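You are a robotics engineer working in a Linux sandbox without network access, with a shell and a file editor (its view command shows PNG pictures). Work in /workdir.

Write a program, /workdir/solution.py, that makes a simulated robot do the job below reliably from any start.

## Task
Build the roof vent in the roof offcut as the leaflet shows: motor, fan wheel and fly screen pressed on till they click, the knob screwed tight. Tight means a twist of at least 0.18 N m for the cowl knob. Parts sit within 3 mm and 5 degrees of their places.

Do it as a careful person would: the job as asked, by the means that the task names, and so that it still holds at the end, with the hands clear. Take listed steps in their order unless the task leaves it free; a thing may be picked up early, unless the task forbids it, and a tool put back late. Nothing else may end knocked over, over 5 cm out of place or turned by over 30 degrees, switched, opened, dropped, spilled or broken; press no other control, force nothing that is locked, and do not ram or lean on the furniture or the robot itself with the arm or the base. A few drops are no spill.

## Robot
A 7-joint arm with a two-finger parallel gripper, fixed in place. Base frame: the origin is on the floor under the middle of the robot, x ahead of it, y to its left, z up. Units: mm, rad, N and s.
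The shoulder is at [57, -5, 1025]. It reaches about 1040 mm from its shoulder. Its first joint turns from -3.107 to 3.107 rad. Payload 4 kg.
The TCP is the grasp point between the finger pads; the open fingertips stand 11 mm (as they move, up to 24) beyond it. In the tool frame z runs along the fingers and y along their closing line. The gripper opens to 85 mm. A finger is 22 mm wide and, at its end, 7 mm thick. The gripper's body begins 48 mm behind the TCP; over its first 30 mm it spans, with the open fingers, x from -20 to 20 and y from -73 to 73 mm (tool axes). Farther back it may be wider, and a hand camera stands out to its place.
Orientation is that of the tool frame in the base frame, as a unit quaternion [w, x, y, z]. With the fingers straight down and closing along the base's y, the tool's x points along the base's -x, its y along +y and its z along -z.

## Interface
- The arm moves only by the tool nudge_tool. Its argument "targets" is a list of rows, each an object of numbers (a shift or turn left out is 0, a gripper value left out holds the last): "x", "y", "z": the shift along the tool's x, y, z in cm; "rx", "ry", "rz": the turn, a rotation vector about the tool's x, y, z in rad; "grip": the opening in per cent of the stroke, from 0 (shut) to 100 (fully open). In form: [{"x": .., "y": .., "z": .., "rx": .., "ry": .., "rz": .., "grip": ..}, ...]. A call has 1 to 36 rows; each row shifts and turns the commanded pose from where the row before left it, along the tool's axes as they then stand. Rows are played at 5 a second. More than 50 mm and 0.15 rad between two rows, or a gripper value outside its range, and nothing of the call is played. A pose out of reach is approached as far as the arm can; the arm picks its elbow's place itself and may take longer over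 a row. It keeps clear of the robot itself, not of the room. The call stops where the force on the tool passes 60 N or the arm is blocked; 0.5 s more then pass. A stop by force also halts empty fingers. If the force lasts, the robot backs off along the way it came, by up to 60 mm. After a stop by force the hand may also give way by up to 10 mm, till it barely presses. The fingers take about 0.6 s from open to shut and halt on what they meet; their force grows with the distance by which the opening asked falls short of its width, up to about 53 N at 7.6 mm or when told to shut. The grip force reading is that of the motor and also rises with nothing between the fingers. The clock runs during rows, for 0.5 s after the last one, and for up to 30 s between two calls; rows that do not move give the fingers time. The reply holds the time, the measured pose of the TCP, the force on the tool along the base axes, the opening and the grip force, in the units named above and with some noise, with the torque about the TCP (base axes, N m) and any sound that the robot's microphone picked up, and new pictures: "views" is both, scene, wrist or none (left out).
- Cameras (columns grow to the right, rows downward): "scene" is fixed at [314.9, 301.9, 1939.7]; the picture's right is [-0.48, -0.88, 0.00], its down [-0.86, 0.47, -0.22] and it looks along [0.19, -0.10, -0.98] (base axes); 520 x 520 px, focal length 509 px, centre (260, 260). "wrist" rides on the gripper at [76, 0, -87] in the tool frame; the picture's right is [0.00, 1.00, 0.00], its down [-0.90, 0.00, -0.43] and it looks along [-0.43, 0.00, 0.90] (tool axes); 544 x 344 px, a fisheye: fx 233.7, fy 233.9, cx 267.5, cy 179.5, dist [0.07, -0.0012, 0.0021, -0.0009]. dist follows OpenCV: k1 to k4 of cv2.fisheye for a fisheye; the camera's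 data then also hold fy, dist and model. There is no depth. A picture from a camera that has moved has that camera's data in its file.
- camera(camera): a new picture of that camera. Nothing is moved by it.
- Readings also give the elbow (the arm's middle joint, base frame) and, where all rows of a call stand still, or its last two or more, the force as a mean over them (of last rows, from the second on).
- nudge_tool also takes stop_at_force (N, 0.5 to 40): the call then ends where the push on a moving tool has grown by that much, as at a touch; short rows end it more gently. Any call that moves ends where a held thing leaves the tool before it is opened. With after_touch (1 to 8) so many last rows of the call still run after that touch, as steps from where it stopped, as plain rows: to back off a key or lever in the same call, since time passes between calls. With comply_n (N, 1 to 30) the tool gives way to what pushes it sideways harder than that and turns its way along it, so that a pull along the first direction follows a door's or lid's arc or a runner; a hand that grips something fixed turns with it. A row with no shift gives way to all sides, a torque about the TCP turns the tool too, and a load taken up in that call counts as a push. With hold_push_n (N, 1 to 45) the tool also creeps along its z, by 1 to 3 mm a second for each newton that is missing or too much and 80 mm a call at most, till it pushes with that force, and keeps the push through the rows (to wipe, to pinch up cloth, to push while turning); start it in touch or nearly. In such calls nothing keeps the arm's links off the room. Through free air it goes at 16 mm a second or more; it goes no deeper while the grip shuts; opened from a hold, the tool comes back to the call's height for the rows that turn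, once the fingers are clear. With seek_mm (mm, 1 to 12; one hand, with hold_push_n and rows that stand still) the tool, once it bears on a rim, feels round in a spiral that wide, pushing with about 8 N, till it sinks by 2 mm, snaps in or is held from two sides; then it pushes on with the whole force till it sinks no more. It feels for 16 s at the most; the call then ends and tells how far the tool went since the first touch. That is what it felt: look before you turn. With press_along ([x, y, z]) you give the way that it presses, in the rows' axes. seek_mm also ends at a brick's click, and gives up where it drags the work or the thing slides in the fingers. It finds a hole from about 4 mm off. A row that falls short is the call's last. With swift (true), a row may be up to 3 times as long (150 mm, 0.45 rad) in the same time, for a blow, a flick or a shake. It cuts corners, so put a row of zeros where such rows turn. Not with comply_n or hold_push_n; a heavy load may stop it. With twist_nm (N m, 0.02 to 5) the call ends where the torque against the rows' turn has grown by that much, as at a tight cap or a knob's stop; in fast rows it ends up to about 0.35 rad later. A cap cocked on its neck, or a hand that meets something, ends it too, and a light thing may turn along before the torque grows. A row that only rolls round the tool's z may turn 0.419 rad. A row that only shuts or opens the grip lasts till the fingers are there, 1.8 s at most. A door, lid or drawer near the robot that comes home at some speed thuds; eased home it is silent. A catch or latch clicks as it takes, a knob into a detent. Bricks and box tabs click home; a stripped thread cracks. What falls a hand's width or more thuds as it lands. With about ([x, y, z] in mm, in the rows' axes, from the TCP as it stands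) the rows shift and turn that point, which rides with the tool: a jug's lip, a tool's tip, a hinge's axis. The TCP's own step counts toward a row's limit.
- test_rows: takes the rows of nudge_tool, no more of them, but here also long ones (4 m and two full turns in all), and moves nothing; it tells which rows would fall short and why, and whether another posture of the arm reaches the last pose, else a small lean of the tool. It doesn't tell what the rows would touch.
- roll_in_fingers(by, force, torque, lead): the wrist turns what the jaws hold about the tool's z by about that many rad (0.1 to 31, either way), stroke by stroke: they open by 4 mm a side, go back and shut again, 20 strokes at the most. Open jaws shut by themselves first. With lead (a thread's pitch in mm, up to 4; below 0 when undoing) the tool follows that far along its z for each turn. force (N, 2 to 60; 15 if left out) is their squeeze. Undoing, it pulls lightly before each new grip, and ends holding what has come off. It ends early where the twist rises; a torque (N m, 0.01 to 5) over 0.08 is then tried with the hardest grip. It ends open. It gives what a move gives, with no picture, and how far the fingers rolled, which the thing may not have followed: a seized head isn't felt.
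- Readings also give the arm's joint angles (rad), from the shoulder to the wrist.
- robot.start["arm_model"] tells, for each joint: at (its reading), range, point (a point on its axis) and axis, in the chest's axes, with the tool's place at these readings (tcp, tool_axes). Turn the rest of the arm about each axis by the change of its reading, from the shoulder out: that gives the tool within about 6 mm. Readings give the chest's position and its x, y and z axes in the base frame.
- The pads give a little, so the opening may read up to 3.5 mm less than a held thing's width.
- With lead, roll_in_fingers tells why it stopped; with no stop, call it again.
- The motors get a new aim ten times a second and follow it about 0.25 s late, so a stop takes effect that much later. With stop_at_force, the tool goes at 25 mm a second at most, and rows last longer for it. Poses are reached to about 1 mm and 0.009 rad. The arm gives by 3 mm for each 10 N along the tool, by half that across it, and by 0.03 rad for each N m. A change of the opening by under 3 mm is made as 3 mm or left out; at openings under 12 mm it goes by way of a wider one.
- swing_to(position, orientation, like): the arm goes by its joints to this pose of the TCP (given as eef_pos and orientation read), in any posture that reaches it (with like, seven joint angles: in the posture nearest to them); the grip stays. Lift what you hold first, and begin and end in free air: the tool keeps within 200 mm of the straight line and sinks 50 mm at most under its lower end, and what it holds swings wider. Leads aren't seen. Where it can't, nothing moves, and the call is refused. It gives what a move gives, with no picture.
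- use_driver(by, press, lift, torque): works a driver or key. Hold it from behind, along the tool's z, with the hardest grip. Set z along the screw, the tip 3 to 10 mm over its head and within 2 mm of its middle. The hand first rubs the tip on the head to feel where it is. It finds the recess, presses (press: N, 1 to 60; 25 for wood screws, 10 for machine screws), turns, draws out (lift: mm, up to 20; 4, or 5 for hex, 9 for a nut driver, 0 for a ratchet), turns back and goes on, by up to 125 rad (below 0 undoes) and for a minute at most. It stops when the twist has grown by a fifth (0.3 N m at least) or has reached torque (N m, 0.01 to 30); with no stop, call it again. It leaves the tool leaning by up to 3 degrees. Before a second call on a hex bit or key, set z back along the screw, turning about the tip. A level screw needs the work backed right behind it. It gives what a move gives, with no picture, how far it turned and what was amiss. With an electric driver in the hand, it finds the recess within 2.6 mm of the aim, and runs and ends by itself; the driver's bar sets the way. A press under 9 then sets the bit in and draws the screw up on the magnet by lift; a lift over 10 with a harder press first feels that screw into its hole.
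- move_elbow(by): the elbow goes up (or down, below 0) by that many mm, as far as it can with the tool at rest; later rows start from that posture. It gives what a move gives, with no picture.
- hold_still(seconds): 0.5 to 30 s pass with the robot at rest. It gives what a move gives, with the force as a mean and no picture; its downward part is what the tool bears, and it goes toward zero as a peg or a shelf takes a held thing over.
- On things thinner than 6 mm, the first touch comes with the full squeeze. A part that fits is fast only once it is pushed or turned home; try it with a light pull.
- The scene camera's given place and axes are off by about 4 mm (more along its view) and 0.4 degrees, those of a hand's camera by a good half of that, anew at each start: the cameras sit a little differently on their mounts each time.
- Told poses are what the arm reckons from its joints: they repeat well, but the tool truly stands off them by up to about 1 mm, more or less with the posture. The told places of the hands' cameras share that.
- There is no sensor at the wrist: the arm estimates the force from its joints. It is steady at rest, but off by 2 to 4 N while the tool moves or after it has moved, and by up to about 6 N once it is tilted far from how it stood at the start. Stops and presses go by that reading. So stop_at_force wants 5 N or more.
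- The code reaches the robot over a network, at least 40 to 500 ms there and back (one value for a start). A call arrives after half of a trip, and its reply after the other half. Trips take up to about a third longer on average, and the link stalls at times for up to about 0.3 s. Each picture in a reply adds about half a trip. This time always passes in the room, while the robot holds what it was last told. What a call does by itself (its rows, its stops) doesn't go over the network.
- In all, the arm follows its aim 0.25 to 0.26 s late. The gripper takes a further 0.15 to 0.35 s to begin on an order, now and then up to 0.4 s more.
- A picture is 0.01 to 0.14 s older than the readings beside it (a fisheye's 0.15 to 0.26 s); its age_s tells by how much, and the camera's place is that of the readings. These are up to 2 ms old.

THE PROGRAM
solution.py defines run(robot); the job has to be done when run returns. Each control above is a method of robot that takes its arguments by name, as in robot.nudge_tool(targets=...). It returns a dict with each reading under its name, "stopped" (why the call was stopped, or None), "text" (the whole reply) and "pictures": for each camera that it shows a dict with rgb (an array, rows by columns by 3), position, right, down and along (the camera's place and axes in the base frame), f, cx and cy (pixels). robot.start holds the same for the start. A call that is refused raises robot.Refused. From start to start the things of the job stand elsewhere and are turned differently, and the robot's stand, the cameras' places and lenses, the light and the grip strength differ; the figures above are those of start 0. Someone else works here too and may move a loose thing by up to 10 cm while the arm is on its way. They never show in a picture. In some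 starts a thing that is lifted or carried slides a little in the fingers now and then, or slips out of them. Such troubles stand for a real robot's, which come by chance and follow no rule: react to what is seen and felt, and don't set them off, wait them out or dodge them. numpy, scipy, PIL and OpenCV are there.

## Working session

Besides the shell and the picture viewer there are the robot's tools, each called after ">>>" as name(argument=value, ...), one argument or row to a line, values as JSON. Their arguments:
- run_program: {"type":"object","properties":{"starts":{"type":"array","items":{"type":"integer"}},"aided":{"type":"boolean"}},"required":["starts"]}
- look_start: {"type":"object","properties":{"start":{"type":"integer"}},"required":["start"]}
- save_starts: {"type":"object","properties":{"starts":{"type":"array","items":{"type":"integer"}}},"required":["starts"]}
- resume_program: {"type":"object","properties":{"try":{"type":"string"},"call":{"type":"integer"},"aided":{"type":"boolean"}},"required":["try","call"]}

Start 0 reads:
t: 0.0
eef_pos: [373.8, -241.4, 1181.9]
orientation: [-0.001, -0.001, 1.0, 0.001]
force: [0.0, 0.0, 0.0]
wrist_torque: [0.0, 0.0, 0.0]
finger_gap: 85.3
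gripper_force: 0.1
joint angles: [-0.49, 0.206, 0.229, 1.194, -0.047, 1.749, -2.433]
elbow: [133.9, -45.9, 1436.1]
chest position: [-0.1, -0.1, 1024.8]
chest axes: [[1.0, 0.0, 0.0], [0.0, 1.0, 0.0], [0.0, 0.0, 1.0]]
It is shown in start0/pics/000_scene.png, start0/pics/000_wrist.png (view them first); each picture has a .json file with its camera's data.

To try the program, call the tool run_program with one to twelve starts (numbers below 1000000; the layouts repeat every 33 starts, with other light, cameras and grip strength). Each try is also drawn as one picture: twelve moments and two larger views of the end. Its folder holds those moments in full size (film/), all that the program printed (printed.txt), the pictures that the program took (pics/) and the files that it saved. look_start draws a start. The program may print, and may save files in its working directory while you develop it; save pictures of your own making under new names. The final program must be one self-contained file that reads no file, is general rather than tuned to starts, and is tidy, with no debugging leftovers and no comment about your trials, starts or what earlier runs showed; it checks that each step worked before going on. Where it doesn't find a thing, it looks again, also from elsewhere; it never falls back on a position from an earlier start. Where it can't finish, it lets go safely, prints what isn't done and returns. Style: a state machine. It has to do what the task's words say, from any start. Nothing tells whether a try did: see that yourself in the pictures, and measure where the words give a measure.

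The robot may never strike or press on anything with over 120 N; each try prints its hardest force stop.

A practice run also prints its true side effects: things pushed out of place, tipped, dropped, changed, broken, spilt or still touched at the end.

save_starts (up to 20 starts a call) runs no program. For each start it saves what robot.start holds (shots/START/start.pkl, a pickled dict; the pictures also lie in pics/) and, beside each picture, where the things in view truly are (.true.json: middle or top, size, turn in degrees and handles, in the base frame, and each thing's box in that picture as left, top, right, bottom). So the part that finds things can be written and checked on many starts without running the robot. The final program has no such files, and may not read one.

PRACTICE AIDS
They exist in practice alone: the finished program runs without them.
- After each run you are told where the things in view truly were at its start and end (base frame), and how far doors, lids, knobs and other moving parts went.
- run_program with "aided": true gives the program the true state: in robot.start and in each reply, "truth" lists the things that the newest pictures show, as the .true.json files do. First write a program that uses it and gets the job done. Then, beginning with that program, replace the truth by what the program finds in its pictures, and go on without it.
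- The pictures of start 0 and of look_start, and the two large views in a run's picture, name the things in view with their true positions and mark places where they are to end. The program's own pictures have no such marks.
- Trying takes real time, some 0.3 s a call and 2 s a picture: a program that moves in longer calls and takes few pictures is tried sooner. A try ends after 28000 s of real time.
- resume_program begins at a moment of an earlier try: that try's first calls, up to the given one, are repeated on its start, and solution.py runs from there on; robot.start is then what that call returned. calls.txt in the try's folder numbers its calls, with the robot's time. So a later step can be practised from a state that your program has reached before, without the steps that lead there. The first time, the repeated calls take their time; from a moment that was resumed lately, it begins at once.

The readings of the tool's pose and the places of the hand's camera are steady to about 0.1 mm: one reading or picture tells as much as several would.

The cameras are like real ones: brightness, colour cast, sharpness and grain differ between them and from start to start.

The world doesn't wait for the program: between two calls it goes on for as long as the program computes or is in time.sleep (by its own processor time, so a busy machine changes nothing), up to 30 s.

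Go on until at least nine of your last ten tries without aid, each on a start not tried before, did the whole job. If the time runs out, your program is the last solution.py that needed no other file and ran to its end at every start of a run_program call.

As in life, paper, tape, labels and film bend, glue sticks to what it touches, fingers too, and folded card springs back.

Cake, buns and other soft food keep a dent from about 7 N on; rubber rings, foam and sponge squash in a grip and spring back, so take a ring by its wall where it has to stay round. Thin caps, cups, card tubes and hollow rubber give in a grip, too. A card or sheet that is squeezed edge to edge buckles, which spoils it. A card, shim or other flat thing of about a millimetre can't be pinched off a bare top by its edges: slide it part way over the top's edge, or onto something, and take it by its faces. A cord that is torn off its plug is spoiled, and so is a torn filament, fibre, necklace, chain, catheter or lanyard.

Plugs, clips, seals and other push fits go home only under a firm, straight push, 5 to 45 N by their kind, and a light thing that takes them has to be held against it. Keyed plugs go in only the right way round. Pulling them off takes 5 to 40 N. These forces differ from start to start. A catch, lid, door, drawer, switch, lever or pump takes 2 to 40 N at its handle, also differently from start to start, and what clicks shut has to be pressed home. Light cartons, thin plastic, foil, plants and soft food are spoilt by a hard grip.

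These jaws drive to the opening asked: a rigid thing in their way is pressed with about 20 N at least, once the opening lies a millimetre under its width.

```bash
cd /workdir; ls -laR . | head -50; cat start0/pics/*.json; nproc; free -g; python3 -c "import cv2, scipy, numpy; print(cv2.__version__, scipy.__version__, numpy.__version__)"
```

```text
.:
total 16
drwxr-xr-x  4 agent agent 4096 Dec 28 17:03 .
drwxr-xr-x 22 root  root  4096 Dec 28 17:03 ..
drwxr-xr-x  2 agent agent 4096 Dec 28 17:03 pics
drwxr-xr-x  3 agent agent 4096 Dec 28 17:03 start0

./pics:
total 8
drwxr-xr-x 2 agent agent 4096 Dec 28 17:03 .
drwxr-xr-x 4 agent agent 4096 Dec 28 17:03 ..

./start0:
total 12
drwxr-xr-x 3 agent agent 4096 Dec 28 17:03 .
drwxr-xr-x 4 agent agent 4096 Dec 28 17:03 ..
drwxr-xr-x 2 agent agent 4096 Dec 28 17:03 pics

./start0/pics:
total 684
drwxr-xr-x 2 agent agent   4096 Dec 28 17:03 .
drwxr-xr-x 3 agent agent   4096 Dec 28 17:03 ..
-rw-r--r-- 1 agent agent    197 Jan  1  1970 000_scene.json
-rw-r--r-- 1 agent agent 442498 Jan  1  1970 000_scene.png
-rw-r--r-- 1 agent agent    270 Jan  1  1970 000_wrist.json
-rw-r--r-- 1 agent agent 237240 Jan  1  1970 000_wrist.png
{"position": [314.9, 301.9, 1939.7], "right": [-0.4811, -0.8767, 0.0], "down": [-0.8557, 0.4696, -0.2173], "along": [0.1905, -0.1045, -0.9761], "f": 509.1, "cx": 260.0, "cy": 260.0, "age_s": 0.039}{"position": [297.8, -241.4, 1269.0], "right": [-0.0004, 1.0, 0.0012], "down": [0.9035, -0.0001, 0.4285], "along": [0.4285, 0.0012, -0.9035], "f": 233.7, "cx": 267.5, "cy": 179.5, "fy": 233.9, "dist": [0.07, -0.0012, 0.0021, -0.0009], "model": "fisheye", "age_s": 0.159}2
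               total        used        free      shared  buff/cache   available
Mem:               3           0           3           0           0           3
Swap:              0           0           0
4.12.0 1.16.1 2.3.5
```

View /workdir/start0/pics/000_scene.png

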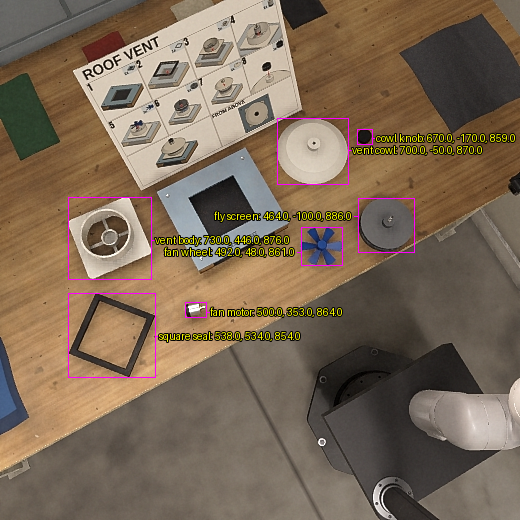

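View /workdir/start0/pics/000_wrist.png

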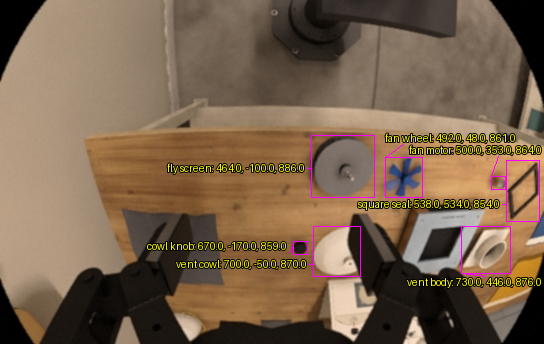

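>>> save_starts(
  starts=[0,1,2,3,4,5,6,7,8,9,10,11,12,13,14,15,16,17,18,19],
)

```text
shots/0: start.pkl, pics/000_scene.true.json, pics/000_wrist.true.json
shots/1: start.pkl, pics/000_scene.true.json, pics/000_wrist.true.json
shots/2: start.pkl, pics/000_scene.true.json, pics/000_wrist.true.json
shots/3: start.pkl, pics/000_scene.true.json, pics/000_wrist.true.json
shots/4: start.pkl, pics/000_scene.true.json, pics/000_wrist.true.json
shots/5: start.pkl, pics/000_scene.true.json, pics/000_wrist.true.json
shots/6: start.pkl, pics/000_scene.true.json, pics/000_wrist.true.json
shots/7: start.pkl, pics/000_scene.true.json, pics/000_wrist.true.json
shots/8: start.pkl, pics/000_scene.true.json, pics/000_wrist.true.json
shots/9: start.pkl, pics/000_scene.true.json, pics/000_wrist.true.json
shots/10: start.pkl, pics/000_scene.true.json, pics/000_wrist.true.json
shots/11: start.pkl, pics/000_scene.true.json, pics/000_wrist.true.json
shots/12: start.pkl, pics/000_scene.true.json, pics/000_wrist.true.json
shots/13: start.pkl, pics/000_scene.true.json, pics/000_wrist.true.json
shots/14: start.pkl, pics/000_scene.true.json, pics/000_wrist.true.json
shots/15: start.pkl, pics/000_scene.true.json, pics/000_wrist.true.json
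shots/16: start.pkl, pics/000_scene.true.json, pics/000_wrist.true.json
shots/17: start.pkl, pics/000_scene.true.json, pics/000_wrist.true.json
shots/18: start.pkl, pics/000_scene.true.json, pics/000_wrist.true.json
shots/19: start.pkl, pics/000_scene.true.json, pics/000_wrist.true.json
```

```bash
cd /workdir; python3 -c "
from PIL import Image
im=Image.open('start0/pics/000_scene.png'); print(im.size)
im.crop((60,0,320,200)).resize((1300,1000),Image.LANCZOS).save('/tmp/a.png')"
```

```text
(520, 520)
```

View /tmp/a.png

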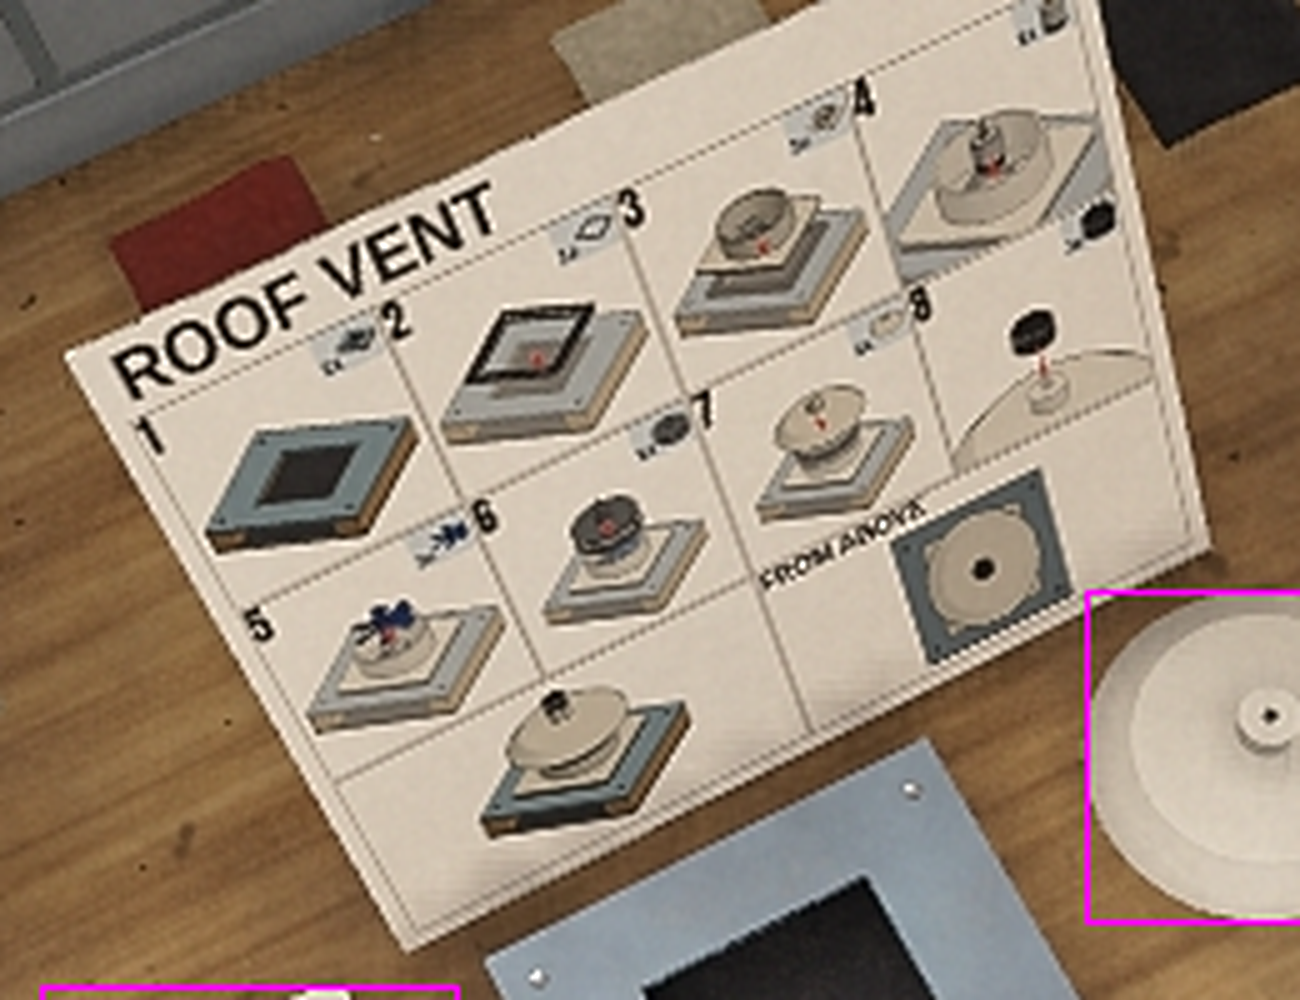

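>>> save_starts(
  starts=[20,21,22,23,24,25,26,27,28,29,30,31,32],
)

```text
shots/20: start.pkl, pics/000_scene.true.json, pics/000_wrist.true.json
shots/21: start.pkl, pics/000_scene.true.json, pics/000_wrist.true.json
shots/22: start.pkl, pics/000_scene.true.json, pics/000_wrist.true.json
shots/23: start.pkl, pics/000_scene.true.json, pics/000_wrist.true.json
shots/24: start.pkl, pics/000_scene.true.json, pics/000_wrist.true.json
shots/25: start.pkl, pics/000_scene.true.json, pics/000_wrist.true.json
shots/26: start.pkl, pics/000_scene.true.json, pics/000_wrist.true.json
shots/27: start.pkl, pics/000_scene.true.json, pics/000_wrist.true.json
shots/28: start.pkl, pics/000_scene.true.json, pics/000_wrist.true.json
shots/29: start.pkl, pics/000_scene.true.json, pics/000_wrist.true.json
shots/30: start.pkl, pics/000_scene.true.json, pics/000_wrist.true.json
shots/31: start.pkl, pics/000_scene.true.json, pics/000_wrist.true.json
shots/32: start.pkl, pics/000_scene.true.json, pics/000_wrist.true.json
```

```bash
cd /workdir; ls shots/0 shots/0/pics; cat shots/0/pics/000_scene.true.json; echo; cat shots/0/pics/000_wrist.true.json; python3 -c "
import pickle
d=pickle.load(open('shots/0/start.pkl','rb'))
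for k,v in d.items():
    if k=='pictures':
        for c,p in v.items(): print(c,{a:(b if a!='rgb' else b.shape) for a,b in p.items()})
    else: print(k,v)
"
```

```text
shots/0:
pics
start.pkl

shots/0/pics:
000_scene.json
000_scene.png
000_scene.true.json
000_wrist.json
000_wrist.png
000_wrist.true.json
{"time_s": 0.0, "things": [{"name": "square seal", "centre": [538.0, 534.0, 854.0], "size": [138.0, 138.0, 8.0], "yaw": -139.0, "tilt": 0, "foot_top_z": [850.0, 858.0], "box": [68, 293, 155, 377]}, {"name": "vent body", "centre": [730.0, 446.0, 876.0], "size": [144.0, 144.0, 52.0], "yaw": -4.0, "tilt": 0, "foot_top_z": [850.0, 902.0], "box": [68, 197, 151, 279]}, {"name": "vent cowl", "centre": [700.0, -50.0, 870.0], "size": [164.0, 164.0, 41.0], "yaw": -90.0, "tilt": 0, "foot_top_z": [850.0, 891.0], "box": [277, 118, 348, 184]}, {"name": "fan motor", "centre": [500.0, 353.0, 864.0], "size": [28.0, 28.0, 42.0], "yaw": -106.0, "tilt": 90, "foot_top_z": [850.0, 878.0], "box": [185, 302, 206, 317]}, {"name": "fan wheel", "centre": [492.0, 48.0, 861.0], "size": [92.0, 86.0, 22.0], "yaw": -179.0, "tilt": 0, "foot_top_z": [850.0, 872.0], "box": [301, 227, 342, 265]}, {"name": "fly screen", "centre": [464.0, -100.0, 886.0], "size": [116.0, 116.0, 72.0], "yaw": 158.0, "tilt": 0, "foot_top_z": [850.0, 922.0], "box": [358, 198, 414, 252]}, {"name": "cowl knob", "centre": [670.0, -170.0, 859.0], "size": [32.0, 32.0, 19.0], "yaw": 87.0, "tilt": 0, "foot_top_z": [850.0, 869.0], "box": [357, 129, 372, 144]}]}
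{"time_s": 0.0, "things": [{"name": "square seal", "centre": [538.0, 534.0, 854.0], "size": [138.0, 138.0, 8.0], "yaw": -139.0, "tilt": 0, "foot_top_z": [850.0, 858.0], "box": [506, 160, 539, 221]}, {"name": "vent body", "centre": [730.0, 446.0, 876.0], "size": [144.0, 144.0, 52.0], "yaw": -4.0, "tilt": 0, "foot_top_z": [850.0, 902.0], "box": [461, 226, 510, 273]}, {"name": "vent cowl", "centre": [700.0, -50.0, 870.0], "size": [164.0, 164.0, 41.0], "yaw": -90.0, "tilt": 0, "foot_top_z": [850.0, 891.0], "box": [313, 226, 360, 276]}, {"name": "fan motor", "centre": [500.0, 353.0, 864.0], "size": [28.0, 28.0, 42.0], "yaw": -106.0, "tilt": 90, "foot_top_z": [850.0, 878.0], "box": [491, 176, 505, 189]}, {"name": "fan wheel", "centre": [492.0, 48.0, 861.0], "size": [92.0, 86.0, 22.0], "yaw": -179.0, "tilt": 0, "foot_top_z": [850.0, 872.0], "box": [385, 157, 422, 197]}, {"name": "fly screen", "centre": [464.0, -100.0, 886.0], "size": [116.0, 116.0, 72.0], "yaw": 158.0, "tilt": 0, "foot_top_z": [850.0, 922.0], "box": [311, 135, 374, 197]}, {"name": "cowl knob", "centre": [670.0, -170.0, 859.0], "size": [32.0, 32.0, 19.0], "yaw": 87.0, "tilt": 0, "foot_top_z": [850.0, 869.0], "box": [293, 241, 307, 254]}]}stopped None
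text t: 0.0
eef_pos: [373.8, -241.4, 1181.9]
orientation: [-0.001, -0.001, 1.0, 0.001]
force: [0.0, 0.0, 0.0]
wrist_torque: [0.0, 0.0, 0.0]
finger_gap: 85.3
gripper_force: 0.1
joint angles: [-0.49, 0.206, 0.229, 1.194, -0.047, 1.749, -2.433]
elbow: [133.9, -45.9, 1436.1]
chest position: [-0.1, -0.1, 1024.8]
chest axes: [[1.0, 0.0, 0.0], [0.0, 1.0, 0.0], [0.0, 0.0, 1.0]]
t 0.0
eef_pos [373.8, -241.4, 1181.9]
orientation [-0.001, -0.001, 1.0, 0.001]
force [0.0, 0.0, 0.0]
wrist_torque [0.0, 0.0, 0.0]
finger_gap 85.3
gripper_force 0.1
joint angles [-0.49, 0.206, 0.229, 1.194, -0.047, 1.749, -2.433]
elbow [133.9, -45.9, 1436.1]
chest position [-0.1, -0.1, 1024.8]
chest axes [[1.0, 0.0, 0.0], [0.0, 1.0, 0.0], [0.0, 0.0, 1.0]]
scene {'position': array([ 314.9,  301.9, 1939.7]), 'right': array([-0.4811, -0.8767,  0.    ]), 'down': array([-0.8557,  0.4696, -0.2173]), 'along': array([ 0.1905, -0.1045, -0.9761]), 'f': 509.1, 'cx': 260.0, 'cy': 260.0, 'age_s': 0.039, 'rgb': (520, 520, 3)}
wrist {'position': array([ 297.8, -241.4, 1269. ]), 'right': array([-4.0e-04,  1.0e+00,  1.2e-03]), 'down': array([ 9.035e-01, -1.000e-04,  4.285e-01]), 'along': array([ 0.4285,  0.0012, -0.9035]), 'f': 233.7, 'cx': 267.5, 'cy': 179.5, 'fy': 233.9, 'dist': array([ 0.07  , -0.0012,  0.0021, -0.0009]), 'model': 'fisheye', 'age_s': 0.159, 'rgb': (344, 544, 3)}
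arm_model {'at': [-0.49009, 0.20525, 0.22934, 1.19415, -0.04712, 1.74917, -2.43334], 'range': [[-3.05433, 3.05433], [-2.19911, 2.19911], [-3.05433, 3.05433], [0.03491, 2.53073], [-3.05433, 3.05433], [-2.04204, 2.04204], [-3.05433, 3.05433]], 'point': [[60.0, 0.0, -128.4], [57.5, -4.7, 0.0], [92.3, -30.6, 206.0], [134.3, -45.9, 411.6], [294.6, -174.3, 447.9], [374.0, -241.9, 466.5], [373.9, -241.6, 299.0]], 'axis': [[0.0, 0.0, 1.0], [0.4708, 0.8823, 0.0], [-0.1799, 0.096, -0.979], [0.6547, 0.7544, -0.0463], [-0.7488, 0.6391, -0.1755], [0.6492, 0.7606, 0.0], [0.0015, -0.0013, 1.0]], 'slides': [False, False, False, False, False, False, False], 'tcp': [373.7, -241.4, 157.0], 'tool_axes': [[-1.0, -0.0017, 0.0015], [-0.0017, 1.0, 0.0013], [-0.0015, 0.0013, -1.0]]}
```

```bash
cd /workdir; python3 -c "
import pickle,json,numpy as np
from PIL import Image, ImageDraw
for s in range(33):
    d=pickle.load(open(f'shots/{s}/start.pkl','rb'))
    t=json.load(open(f'shots/{s}/pics/000_scene.true.json'))
    p=d['pictures']['scene'];w=d['pictures']['wrist']
    print(s,d['eef_pos'],d['chest position'],p['position'],p['f'],p['rgb'].shape,w['f'],w['rgb'].shape)
    print('    ',' | '.join(f\"{x['name'].split()[-1]} {x['centre']} y{x['yaw']} t{x['tilt']}\" for x in t['things']).replace('.0',''))
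for k in range(3):
    M=Image.new('RGB',(520*4,520*3))
    for i in range(12):
        s=k*12+i
        if s>32: break
        d=pickle.load(open(f'shots/{s}/start.pkl','rb'))
        im=Image.fromarray(d['pictures']['scene']['rgb']); ImageDraw.Draw(im).text((5,5),str(s),fill=(255,255,0))
        M.paste(im,((i%4)*520,(i//4)*520))
    M.save(f'/tmp/m{k}.png')
"
```

```text
0 [373.8, -241.4, 1181.9] [-0.1, -0.1, 1024.8] [ 314.9  301.9 1939.7] 509.1 (520, 520, 3) 233.7 (344, 544, 3)
     seal [538, 534, 854] y-139 t0 | body [730, 446, 876] y-4 t0 | cowl [700, -50, 870] y-90 t0 | motor [500, 353, 864] y-106 t90 | wheel [492, 48, 861] y-179 t0 | screen [464, -100, 886] y158 t0 | knob [670, -170, 859] y87 t0
1 [374.3, 266.6, 1102.0] [-0.1, 0.1, 1024.8] [  40.4  336.7 2328.3] 673.1 (520, 520, 3) 233.7 (344, 544, 3)
     seal [358, 555, 854] y105 t0 | body [597, 614, 876] y121 t0 | cowl [680, -103, 870] y139 t0 | motor [369, 136, 864] y158 t90 | wheel [314, 296, 861] y-46 t0 | screen [375, 31, 886] y178 t0 | knob [510, -72, 859] y41 t0 | offcut [515, 250, 870] y-90 t0 | leaflet [735, 266, 983] y-89 t0
2 [368.3, 77.6, 1142.5] [-0.0, -0.0, 1024.8] [ 286.1  259.6 2028.2] 473.0 (520, 520, 3) 233.7 (344, 544, 3)
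     seal [529, 380, 854] y152 t0 | body [749, 499, 876] y-122 t0 | cowl [642, -102, 870] y89 t0 | motor [481, 43, 864] y73 t90 | wheel [463, 148, 861] y8 t0 | screen [505, -276, 886] y178 t0 | knob [502, -43, 859] y140 t0 | offcut [665, 150, 870] y-90 t0
3 [245.0, 285.3, 1143.7] [0.0, -0.1, 1024.9] [ 276.7  295.4 1994.1] 412.8 (520, 520, 3) 233.7 (344, 544, 3)
     seal [548, 403, 854] y-162 t0 | body [853, 505, 876] y125 t0 | cowl [739, -147, 870] y-82 t0 | motor [690, 339, 864] y-34 t90 | wheel [498, 167, 861] y112 t0 | screen [551, -111, 886] y-87 t0 | knob [497, -209, 859] y129 t0
4 [371.3, 62.0, 1149.2] [0.2, -0.2, 1024.8] [ 361.8  281.1 1949.2] 473.2 (520, 520, 3) 233.7 (344, 544, 3)
     seal [534, 495, 854] y-95 t0 | body [701, 517, 876] y-94 t0 | cowl [700, 0, 870] y-90 t0 | motor [710, -149, 864] y13 t90 | wheel [490, 342, 861] y72 t0 | screen [517, 46, 886] y94 t0 | knob [530, -147, 859] y70 t0 | offcut [665, 250, 870] y-90 t0
5 [246.4, 284.0, 1183.2] [-0.1, 0.1, 1025.0] [ 261.5   39.2 2017.1] 487.0 (520, 520, 3) 233.7 (344, 544, 3)
     seal [467, 425, 854] y88 t0 | body [691, 577, 876] y40 t0 | cowl [685, -163, 870] y172 t0 | motor [616, 411, 864] y-54 t90 | wheel [438, 122, 861] y-39 t0 | screen [474, -17, 886] y3 t0 | knob [512, -163, 859] y4 t0
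6 [371.8, 59.5, 1197.8] [0.0, -0.1, 1024.7] [  44.4  232.8 2218.1] 676.7 (520, 520, 3) 233.7 (344, 544, 3)
     seal [458, 351, 854] y179 t0 | body [648, 393, 876] y-102 t0 | cowl [771, -261, 870] y-91 t0 | motor [582, -86, 864] y44 t90 | wheel [428, 114, 861] y-156 t0 | screen [427, -127, 886] y26 t0 | knob [519, -311, 859] y-164 t0 | offcut [615, 100, 870] y-90 t0
7 [400.6, -226.4, 1116.7] [0.1, -0.1, 1024.7] [ 289.3  484.4 1979. ] 452.0 (520, 520, 3) 233.7 (344, 544, 3)
     seal [469, 400, 854] y-168 t0 | body [679, 513, 876] y-58 t0 | cowl [633, -107, 870] y-94 t0 | motor [546, -263, 864] y-65 t90 | wheel [420, 145, 861] y-46 t0 | screen [462, -58, 886] y-95 t0 | knob [408, -211, 859] y-132 t0
8 [337.9, 165.1, 1124.3] [-0.1, -0.1, 1024.6] [ 337.4  236.2 2032.3] 479.6 (520, 520, 3) 233.7 (344, 544, 3)
     seal [571, 460, 854] y109 t0 | body [811, 486, 876] y2 t0 | cowl [654, -217, 870] y-151 t0 | motor [508, 141, 864] y-123 t90 | wheel [480, 295, 861] y22 t0 | screen [463, -143, 886] y95 t0 | knob [455, 12, 859] y-25 t0 | offcut [665, 150, 870] y-90 t0
9 [372.7, 53.6, 1196.4] [0.0, 0.2, 1025.1] [  71.2 -126.4 2305.9] 625.5 (520, 520, 3) 233.7 (344, 544, 3)
     seal [539, 525, 854] y174 t0 | body [749, 490, 876] y67 t0 | cowl [671, -64, 870] y-87 t0 | motor [469, 213, 864] y-148 t90 | wheel [510, 369, 861] y156 t0 | screen [476, -166, 886] y52 t0 | knob [443, -315, 859] y-94 t0 | offcut [665, 150, 870] y-90 t0
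10 [258.7, 273.3, 1161.8] [-0.1, 0.1, 1024.7] [ 266.6  196.3 1987.6] 452.6 (520, 520, 3) 233.7 (344, 544, 3)
     seal [503, 429, 854] y-106 t0 | body [706, 508, 876] y53 t0 | cowl [681, -109, 870] y-79 t0 | motor [487, 23, 864] y12 t90 | wheel [476, 130, 861] y-170 t0 | screen [487, -94, 886] y-131 t0 | knob [522, -226, 859] y157 t0
11 [443.4, 121.9, 1103.7] [0.1, 0.1, 1024.6] [ 287.2  -61.8 2008.4] 505.4 (520, 520, 3) 233.7 (344, 544, 3)
     seal [554, 444, 854] y-5 t0 | body [769, 479, 876] y-59 t0 | cowl [682, -72, 870] y-88 t0 | motor [584, -226, 864] y14 t90 | wheel [483, 54, 861] y174 t0 | screen [474, -271, 886] y-168 t0 | knob [487, -81, 859] y-20 t0 | offcut [665, 150, 870] y-90 t0
12 [417.6, 78.8, 1153.3] [-0.2, 0.0, 1024.8] [ 340.9  407.1 1873.7] 436.6 (520, 520, 3) 233.7 (344, 544, 3)
     seal [445, 429, 854] y-86 t0 | body [633, 400, 876] y-1 t0 | cowl [626, -61, 870] y-91 t0 | motor [467, 223, 864] y110 t90 | wheel [440, 87, 861] y75 t0 | screen [414, -67, 886] y92 t0 | knob [652, -229, 859] y62 t0 | offcut [615, 150, 870] y-90 t0
13 [251.8, 279.6, 1129.4] [-0.2, -0.2, 1024.8] [ 234.8  266.  2021.4] 446.7 (520, 520, 3) 233.7 (344, 544, 3)
     seal [399, 450, 854] y-91 t0 | body [589, 631, 876] y32 t0 | cowl [574, -2, 870] y156 t0 | motor [387, 135, 864] y-14 t90 | wheel [382, 258, 861] y-82 t0 | screen [370, 16, 886] y-85 t0 | knob [347, -145, 859] y-87 t0 | offcut [565, 250, 870] y-90 t0
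14 [459.3, 7.4, 1101.1] [-0.0, -0.1, 1024.9] [ 403.7  346.7 1869.9] 475.7 (520, 520, 3) 233.7 (344, 544, 3)
     seal [570, 393, 854] y-178 t0 | body [741, 354, 876] y-86 t0 | cowl [742, -165, 870] y-79 t0 | motor [550, 32, 864] y-144 t90 | wheel [536, 217, 861] y-95 t0 | screen [566, -101, 886] y-85 t0 | knob [577, -220, 859] y-121 t0 | offcut [715, 100, 870] y-90 t0
15 [364.5, -95.8, 1185.1] [0.2, -0.1, 1024.7] [ 126.2  746.2 1638.5] 488.5 (520, 520, 3) 233.7 (344, 544, 3)
     seal [557, 445, 854] y-39 t0 | body [772, 469, 876] y-3 t0 | cowl [750, -100, 870] y-90 t0 | motor [504, 131, 864] y-169 t90 | wheel [531, 263, 861] y164 t0 | screen [580, -57, 886] y-4 t0 | knob [688, -246, 859] y61 t0
16 [294.8, -233.8, 1185.7] [0.0, 0.0, 1024.9] [3.0000e-01 7.6360e+02 2.1592e+03] 616.2 (520, 520, 3) 233.7 (344, 544, 3)
     seal [494, 319, 854] y63 t0 | body [695, 441, 876] y-110 t0 | cowl [638, -259, 870] y-9 t0 | motor [487, -52, 864] y89 t90 | wheel [356, 51, 861] y-63 t0 | screen [436, -342, 886] y67 t0 | knob [404, -166, 859] y165 t0
17 [365.5, 89.6, 1205.3] [0.1, -0.0, 1024.8] [ 199.4  619.3 1898.3] 518.4 (520, 520, 3) 233.7 (344, 544, 3)
     seal [394, 529, 854] y92 t0 | body [584, 584, 876] y-53 t0 | cowl [553, 7, 870] y-85 t0 | motor [400, 225, 864] y42 t90 | wheel [365, 331, 861] y27 t0 | screen [374, 36, 886] y-89 t0 | knob [391, 160, 859] y41 t0 | offcut [565, 300, 870] y-90 t0
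18 [400.0, -230.0, 1103.6] [0.0, 0.0, 1024.9] [ 120.6  629.5 1796.8] 435.3 (520, 520, 3) 233.7 (344, 544, 3)
     seal [565, 423, 854] y-1 t0 | body [785, 478, 876] y-18 t0 | cowl [741, -188, 870] y-176 t0 | motor [499, 37, 864] y-178 t90 | wheel [477, 179, 861] y-4 t0 | screen [550, -72, 886] y89 t0 | knob [510, -179, 859] y-117 t0
19 [370.0, 65.4, 1194.8] [0.0, 0.1, 1024.6] [  71.9 -112.9 2239.7] 676.4 (520, 520, 3) 233.7 (344, 544, 3)
     seal [419, 392, 854] y56 t0 | body [609, 374, 876] y-177 t0 | cowl [591, -193, 870] y-90 t0 | motor [371, 18, 864] y53 t90 | wheel [376, 196, 861] y-81 t0 | screen [411, -124, 886] y-87 t0 | knob [417, -279, 859] y60 t0 | offcut [565, 100, 870] y-90 t0
20 [355.0, -125.1, 1166.1] [0.1, 0.1, 1024.7] [ 194.7  103.8 1926.6] 434.8 (520, 520, 3) 233.7 (344, 544, 3)
     seal [450, 496, 854] y170 t0 | body [629, 408, 876] y-100 t0 | cowl [646, -66, 870] y93 t0 | motor [418, 237, 864] y45 t90 | wheel [430, 76, 861] y83 t0 | screen [432, -122, 886] y-84 t0 | knob [656, -243, 859] y-85 t0
21 [248.1, 282.5, 1158.0] [-0.0, 0.1, 1025.0] [ 277.9  257.9 1911.9] 446.6 (520, 520, 3) 233.7 (344, 544, 3)
     seal [495, 494, 854] y-120 t0 | body [685, 394, 876] y5 t0 | cowl [711, -164, 870] y-96 t0 | motor [607, -28, 864] y99 t90 | wheel [482, 257, 861] y80 t0 | screen [500, -60, 886] y-4 t0 | knob [508, -201, 859] y104 t0
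22 [259.7, 272.6, 1197.7] [-0.0, -0.0, 1024.8] [ 252.3  -59.4 1992.9] 483.7 (520, 520, 3) 233.7 (344, 544, 3)
     seal [505, 483, 854] y126 t0 | body [715, 572, 876] y-150 t0 | cowl [650, -50, 870] y-90 t0 | motor [455, 106, 864] y107 t90 | wheel [425, 248, 861] y-146 t0 | screen [449, -72, 886] y-26 t0 | knob [490, -224, 859] y61 t0
23 [398.7, -193.5, 1127.8] [0.1, 0.1, 1024.8] [ 275.1  364.1 2004.1] 523.2 (520, 520, 3) 233.7 (344, 544, 3)
     seal [491, 398, 854] y-27 t0 | body [695, 435, 876] y159 t0 | cowl [650, -150, 870] y-90 t0 | motor [430, 9, 864] y13 t90 | wheel [426, 152, 861] y-48 t0 | screen [639, -369, 886] y-53 t0 | knob [469, -221, 859] y-61 t0 | offcut [615, 100, 870] y-90 t0
24 [425.6, -72.1, 1152.2] [0.1, -0.1, 1024.8] [ 237.7  250.9 1969.4] 543.0 (520, 520, 3) 233.7 (344, 544, 3)
     seal [437, 506, 854] y-92 t0 | body [622, 525, 876] y109 t0 | cowl [657, -156, 870] y-93 t0 | motor [527, 386, 864] y-165 t90 | wheel [483, -78, 861] y9 t0 | screen [415, 93, 886] y35 t0 | knob [550, 17, 859] y94 t0 | offcut [615, 200, 870] y-90 t0
25 [197.9, 319.1, 1142.9] [-0.1, -0.1, 1024.7] [ 172.6   12.  1892.2] 400.0 (520, 520, 3) 233.7 (344, 544, 3)
     seal [377, 589, 854] y179 t0 | body [546, 466, 876] y-99 t0 | cowl [678, -81, 870] y-74 t0 | motor [323, 158, 864] y-6 t90 | wheel [317, 245, 861] y166 t0 | screen [388, 12, 886] y56 t0 | knob [514, 30, 859] y60 t0 | offcut [515, 250, 870] y-90 t0
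26 [433.3, 155.6, 1122.7] [-0.0, 0.0, 1024.9] [ -34.1  326.6 1981.8] 556.4 (520, 520, 3) 233.7 (344, 544, 3)
     seal [133, 618, 854] y127 t0 | body [292, 733, 876] y153 t0 | cowl [715, 138, 870] y149 t0 | motor [402, 152, 864] y130 t90 | wheel [246, 297, 861] y46 t0 | screen [523, 224, 886] y-68 t0 | knob [345, 216, 859] y127 t0 | offcut [400, 399, 870] y-45 t0
27 [275.0, 256.2, 1186.4] [-0.2, 0.1, 1024.7] [ 218.9 -116.  1974. ] 528.6 (520, 520, 3) 233.7 (344, 544, 3)
     seal [517, 456, 854] y24 t0 | body [738, 511, 876] y121 t0 | cowl [742, -219, 870] y70 t0 | motor [426, -10, 864] y-175 t90 | wheel [484, 256, 861] y125 t0 | screen [528, -40, 886] y-90 t0 | knob [469, -185, 859] y11 t0
28 [375.7, 20.4, 1190.8] [0.0, -0.1, 1024.9] [ 269.6   48.3 2048.1] 516.5 (520, 520, 3) 233.7 (344, 544, 3)
     seal [479, 424, 854] y-94 t0 | body [709, 490, 876] y61 t0 | cowl [668, -254, 870] y-59 t0 | motor [452, 274, 864] y137 t90 | wheel [424, 159, 861] y31 t0 | screen [443, -60, 886] y-95 t0 | knob [441, -186, 859] y-32 t0 | offcut [615, 150, 870] y-90 t0
29 [439.6, -128.5, 1079.9] [-0.2, 0.1, 1025.0] [ 261.8  365.3 1911.8] 457.7 (520, 520, 3) 233.7 (344, 544, 3)
     seal [475, 427, 854] y-69 t0 | body [665, 403, 876] y92 t0 | cowl [671, -268, 870] y-66 t0 | motor [527, 286, 864] y126 t90 | wheel [434, 156, 861] y3 t0 | screen [459, -161, 886] y22 t0 | knob [659, -63, 859] y30 t0 | offcut [615, 100, 870] y-90 t0
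30 [376.6, 2.8, 1176.7] [0.0, 0.0, 1024.7] [ 155.6  226.2 1951.8] 437.1 (520, 520, 3) 233.7 (344, 544, 3)
     seal [508, 438, 854] y178 t0 | body [705, 487, 876] y-16 t0 | cowl [647, -126, 870] y-92 t0 | motor [436, 6, 864] y-8 t90 | wheel [442, 111, 861] y-105 t0 | screen [478, -124, 886] y0 t0 | knob [454, -234, 859] y108 t0 | offcut [615, 150, 870] y-90 t0
31 [220.2, 305.3, 1141.5] [-0.2, 0.0, 1024.8] [ 171.   161.9 1933. ] 430.4 (520, 520, 3) 233.7 (344, 544, 3)
     seal [460, 593, 854] y-167 t0 | body [651, 516, 876] y-101 t0 | cowl [610, -139, 870] y-11 t0 | motor [450, 238, 864] y-2 t90 | wheel [429, 423, 861] y151 t0 | screen [415, -74, 886] y176 t0 | knob [428, 185, 859] y170 t0
32 [295.6, 234.0, 1199.8] [0.0, -0.0, 1024.8] [ 259.   474.3 1926.4] 464.6 (520, 520, 3) 233.7 (344, 544, 3)
     seal [448, 571, 854] y-131 t0 | body [649, 536, 876] y174 t0 | cowl [572, -140, 870] y8 t0 | motor [449, 24, 864] y-120 t90 | wheel [421, 336, 861] y-58 t0 | screen [611, 38, 886] y9 t0 | knob [420, 121, 859] y125 t0
```

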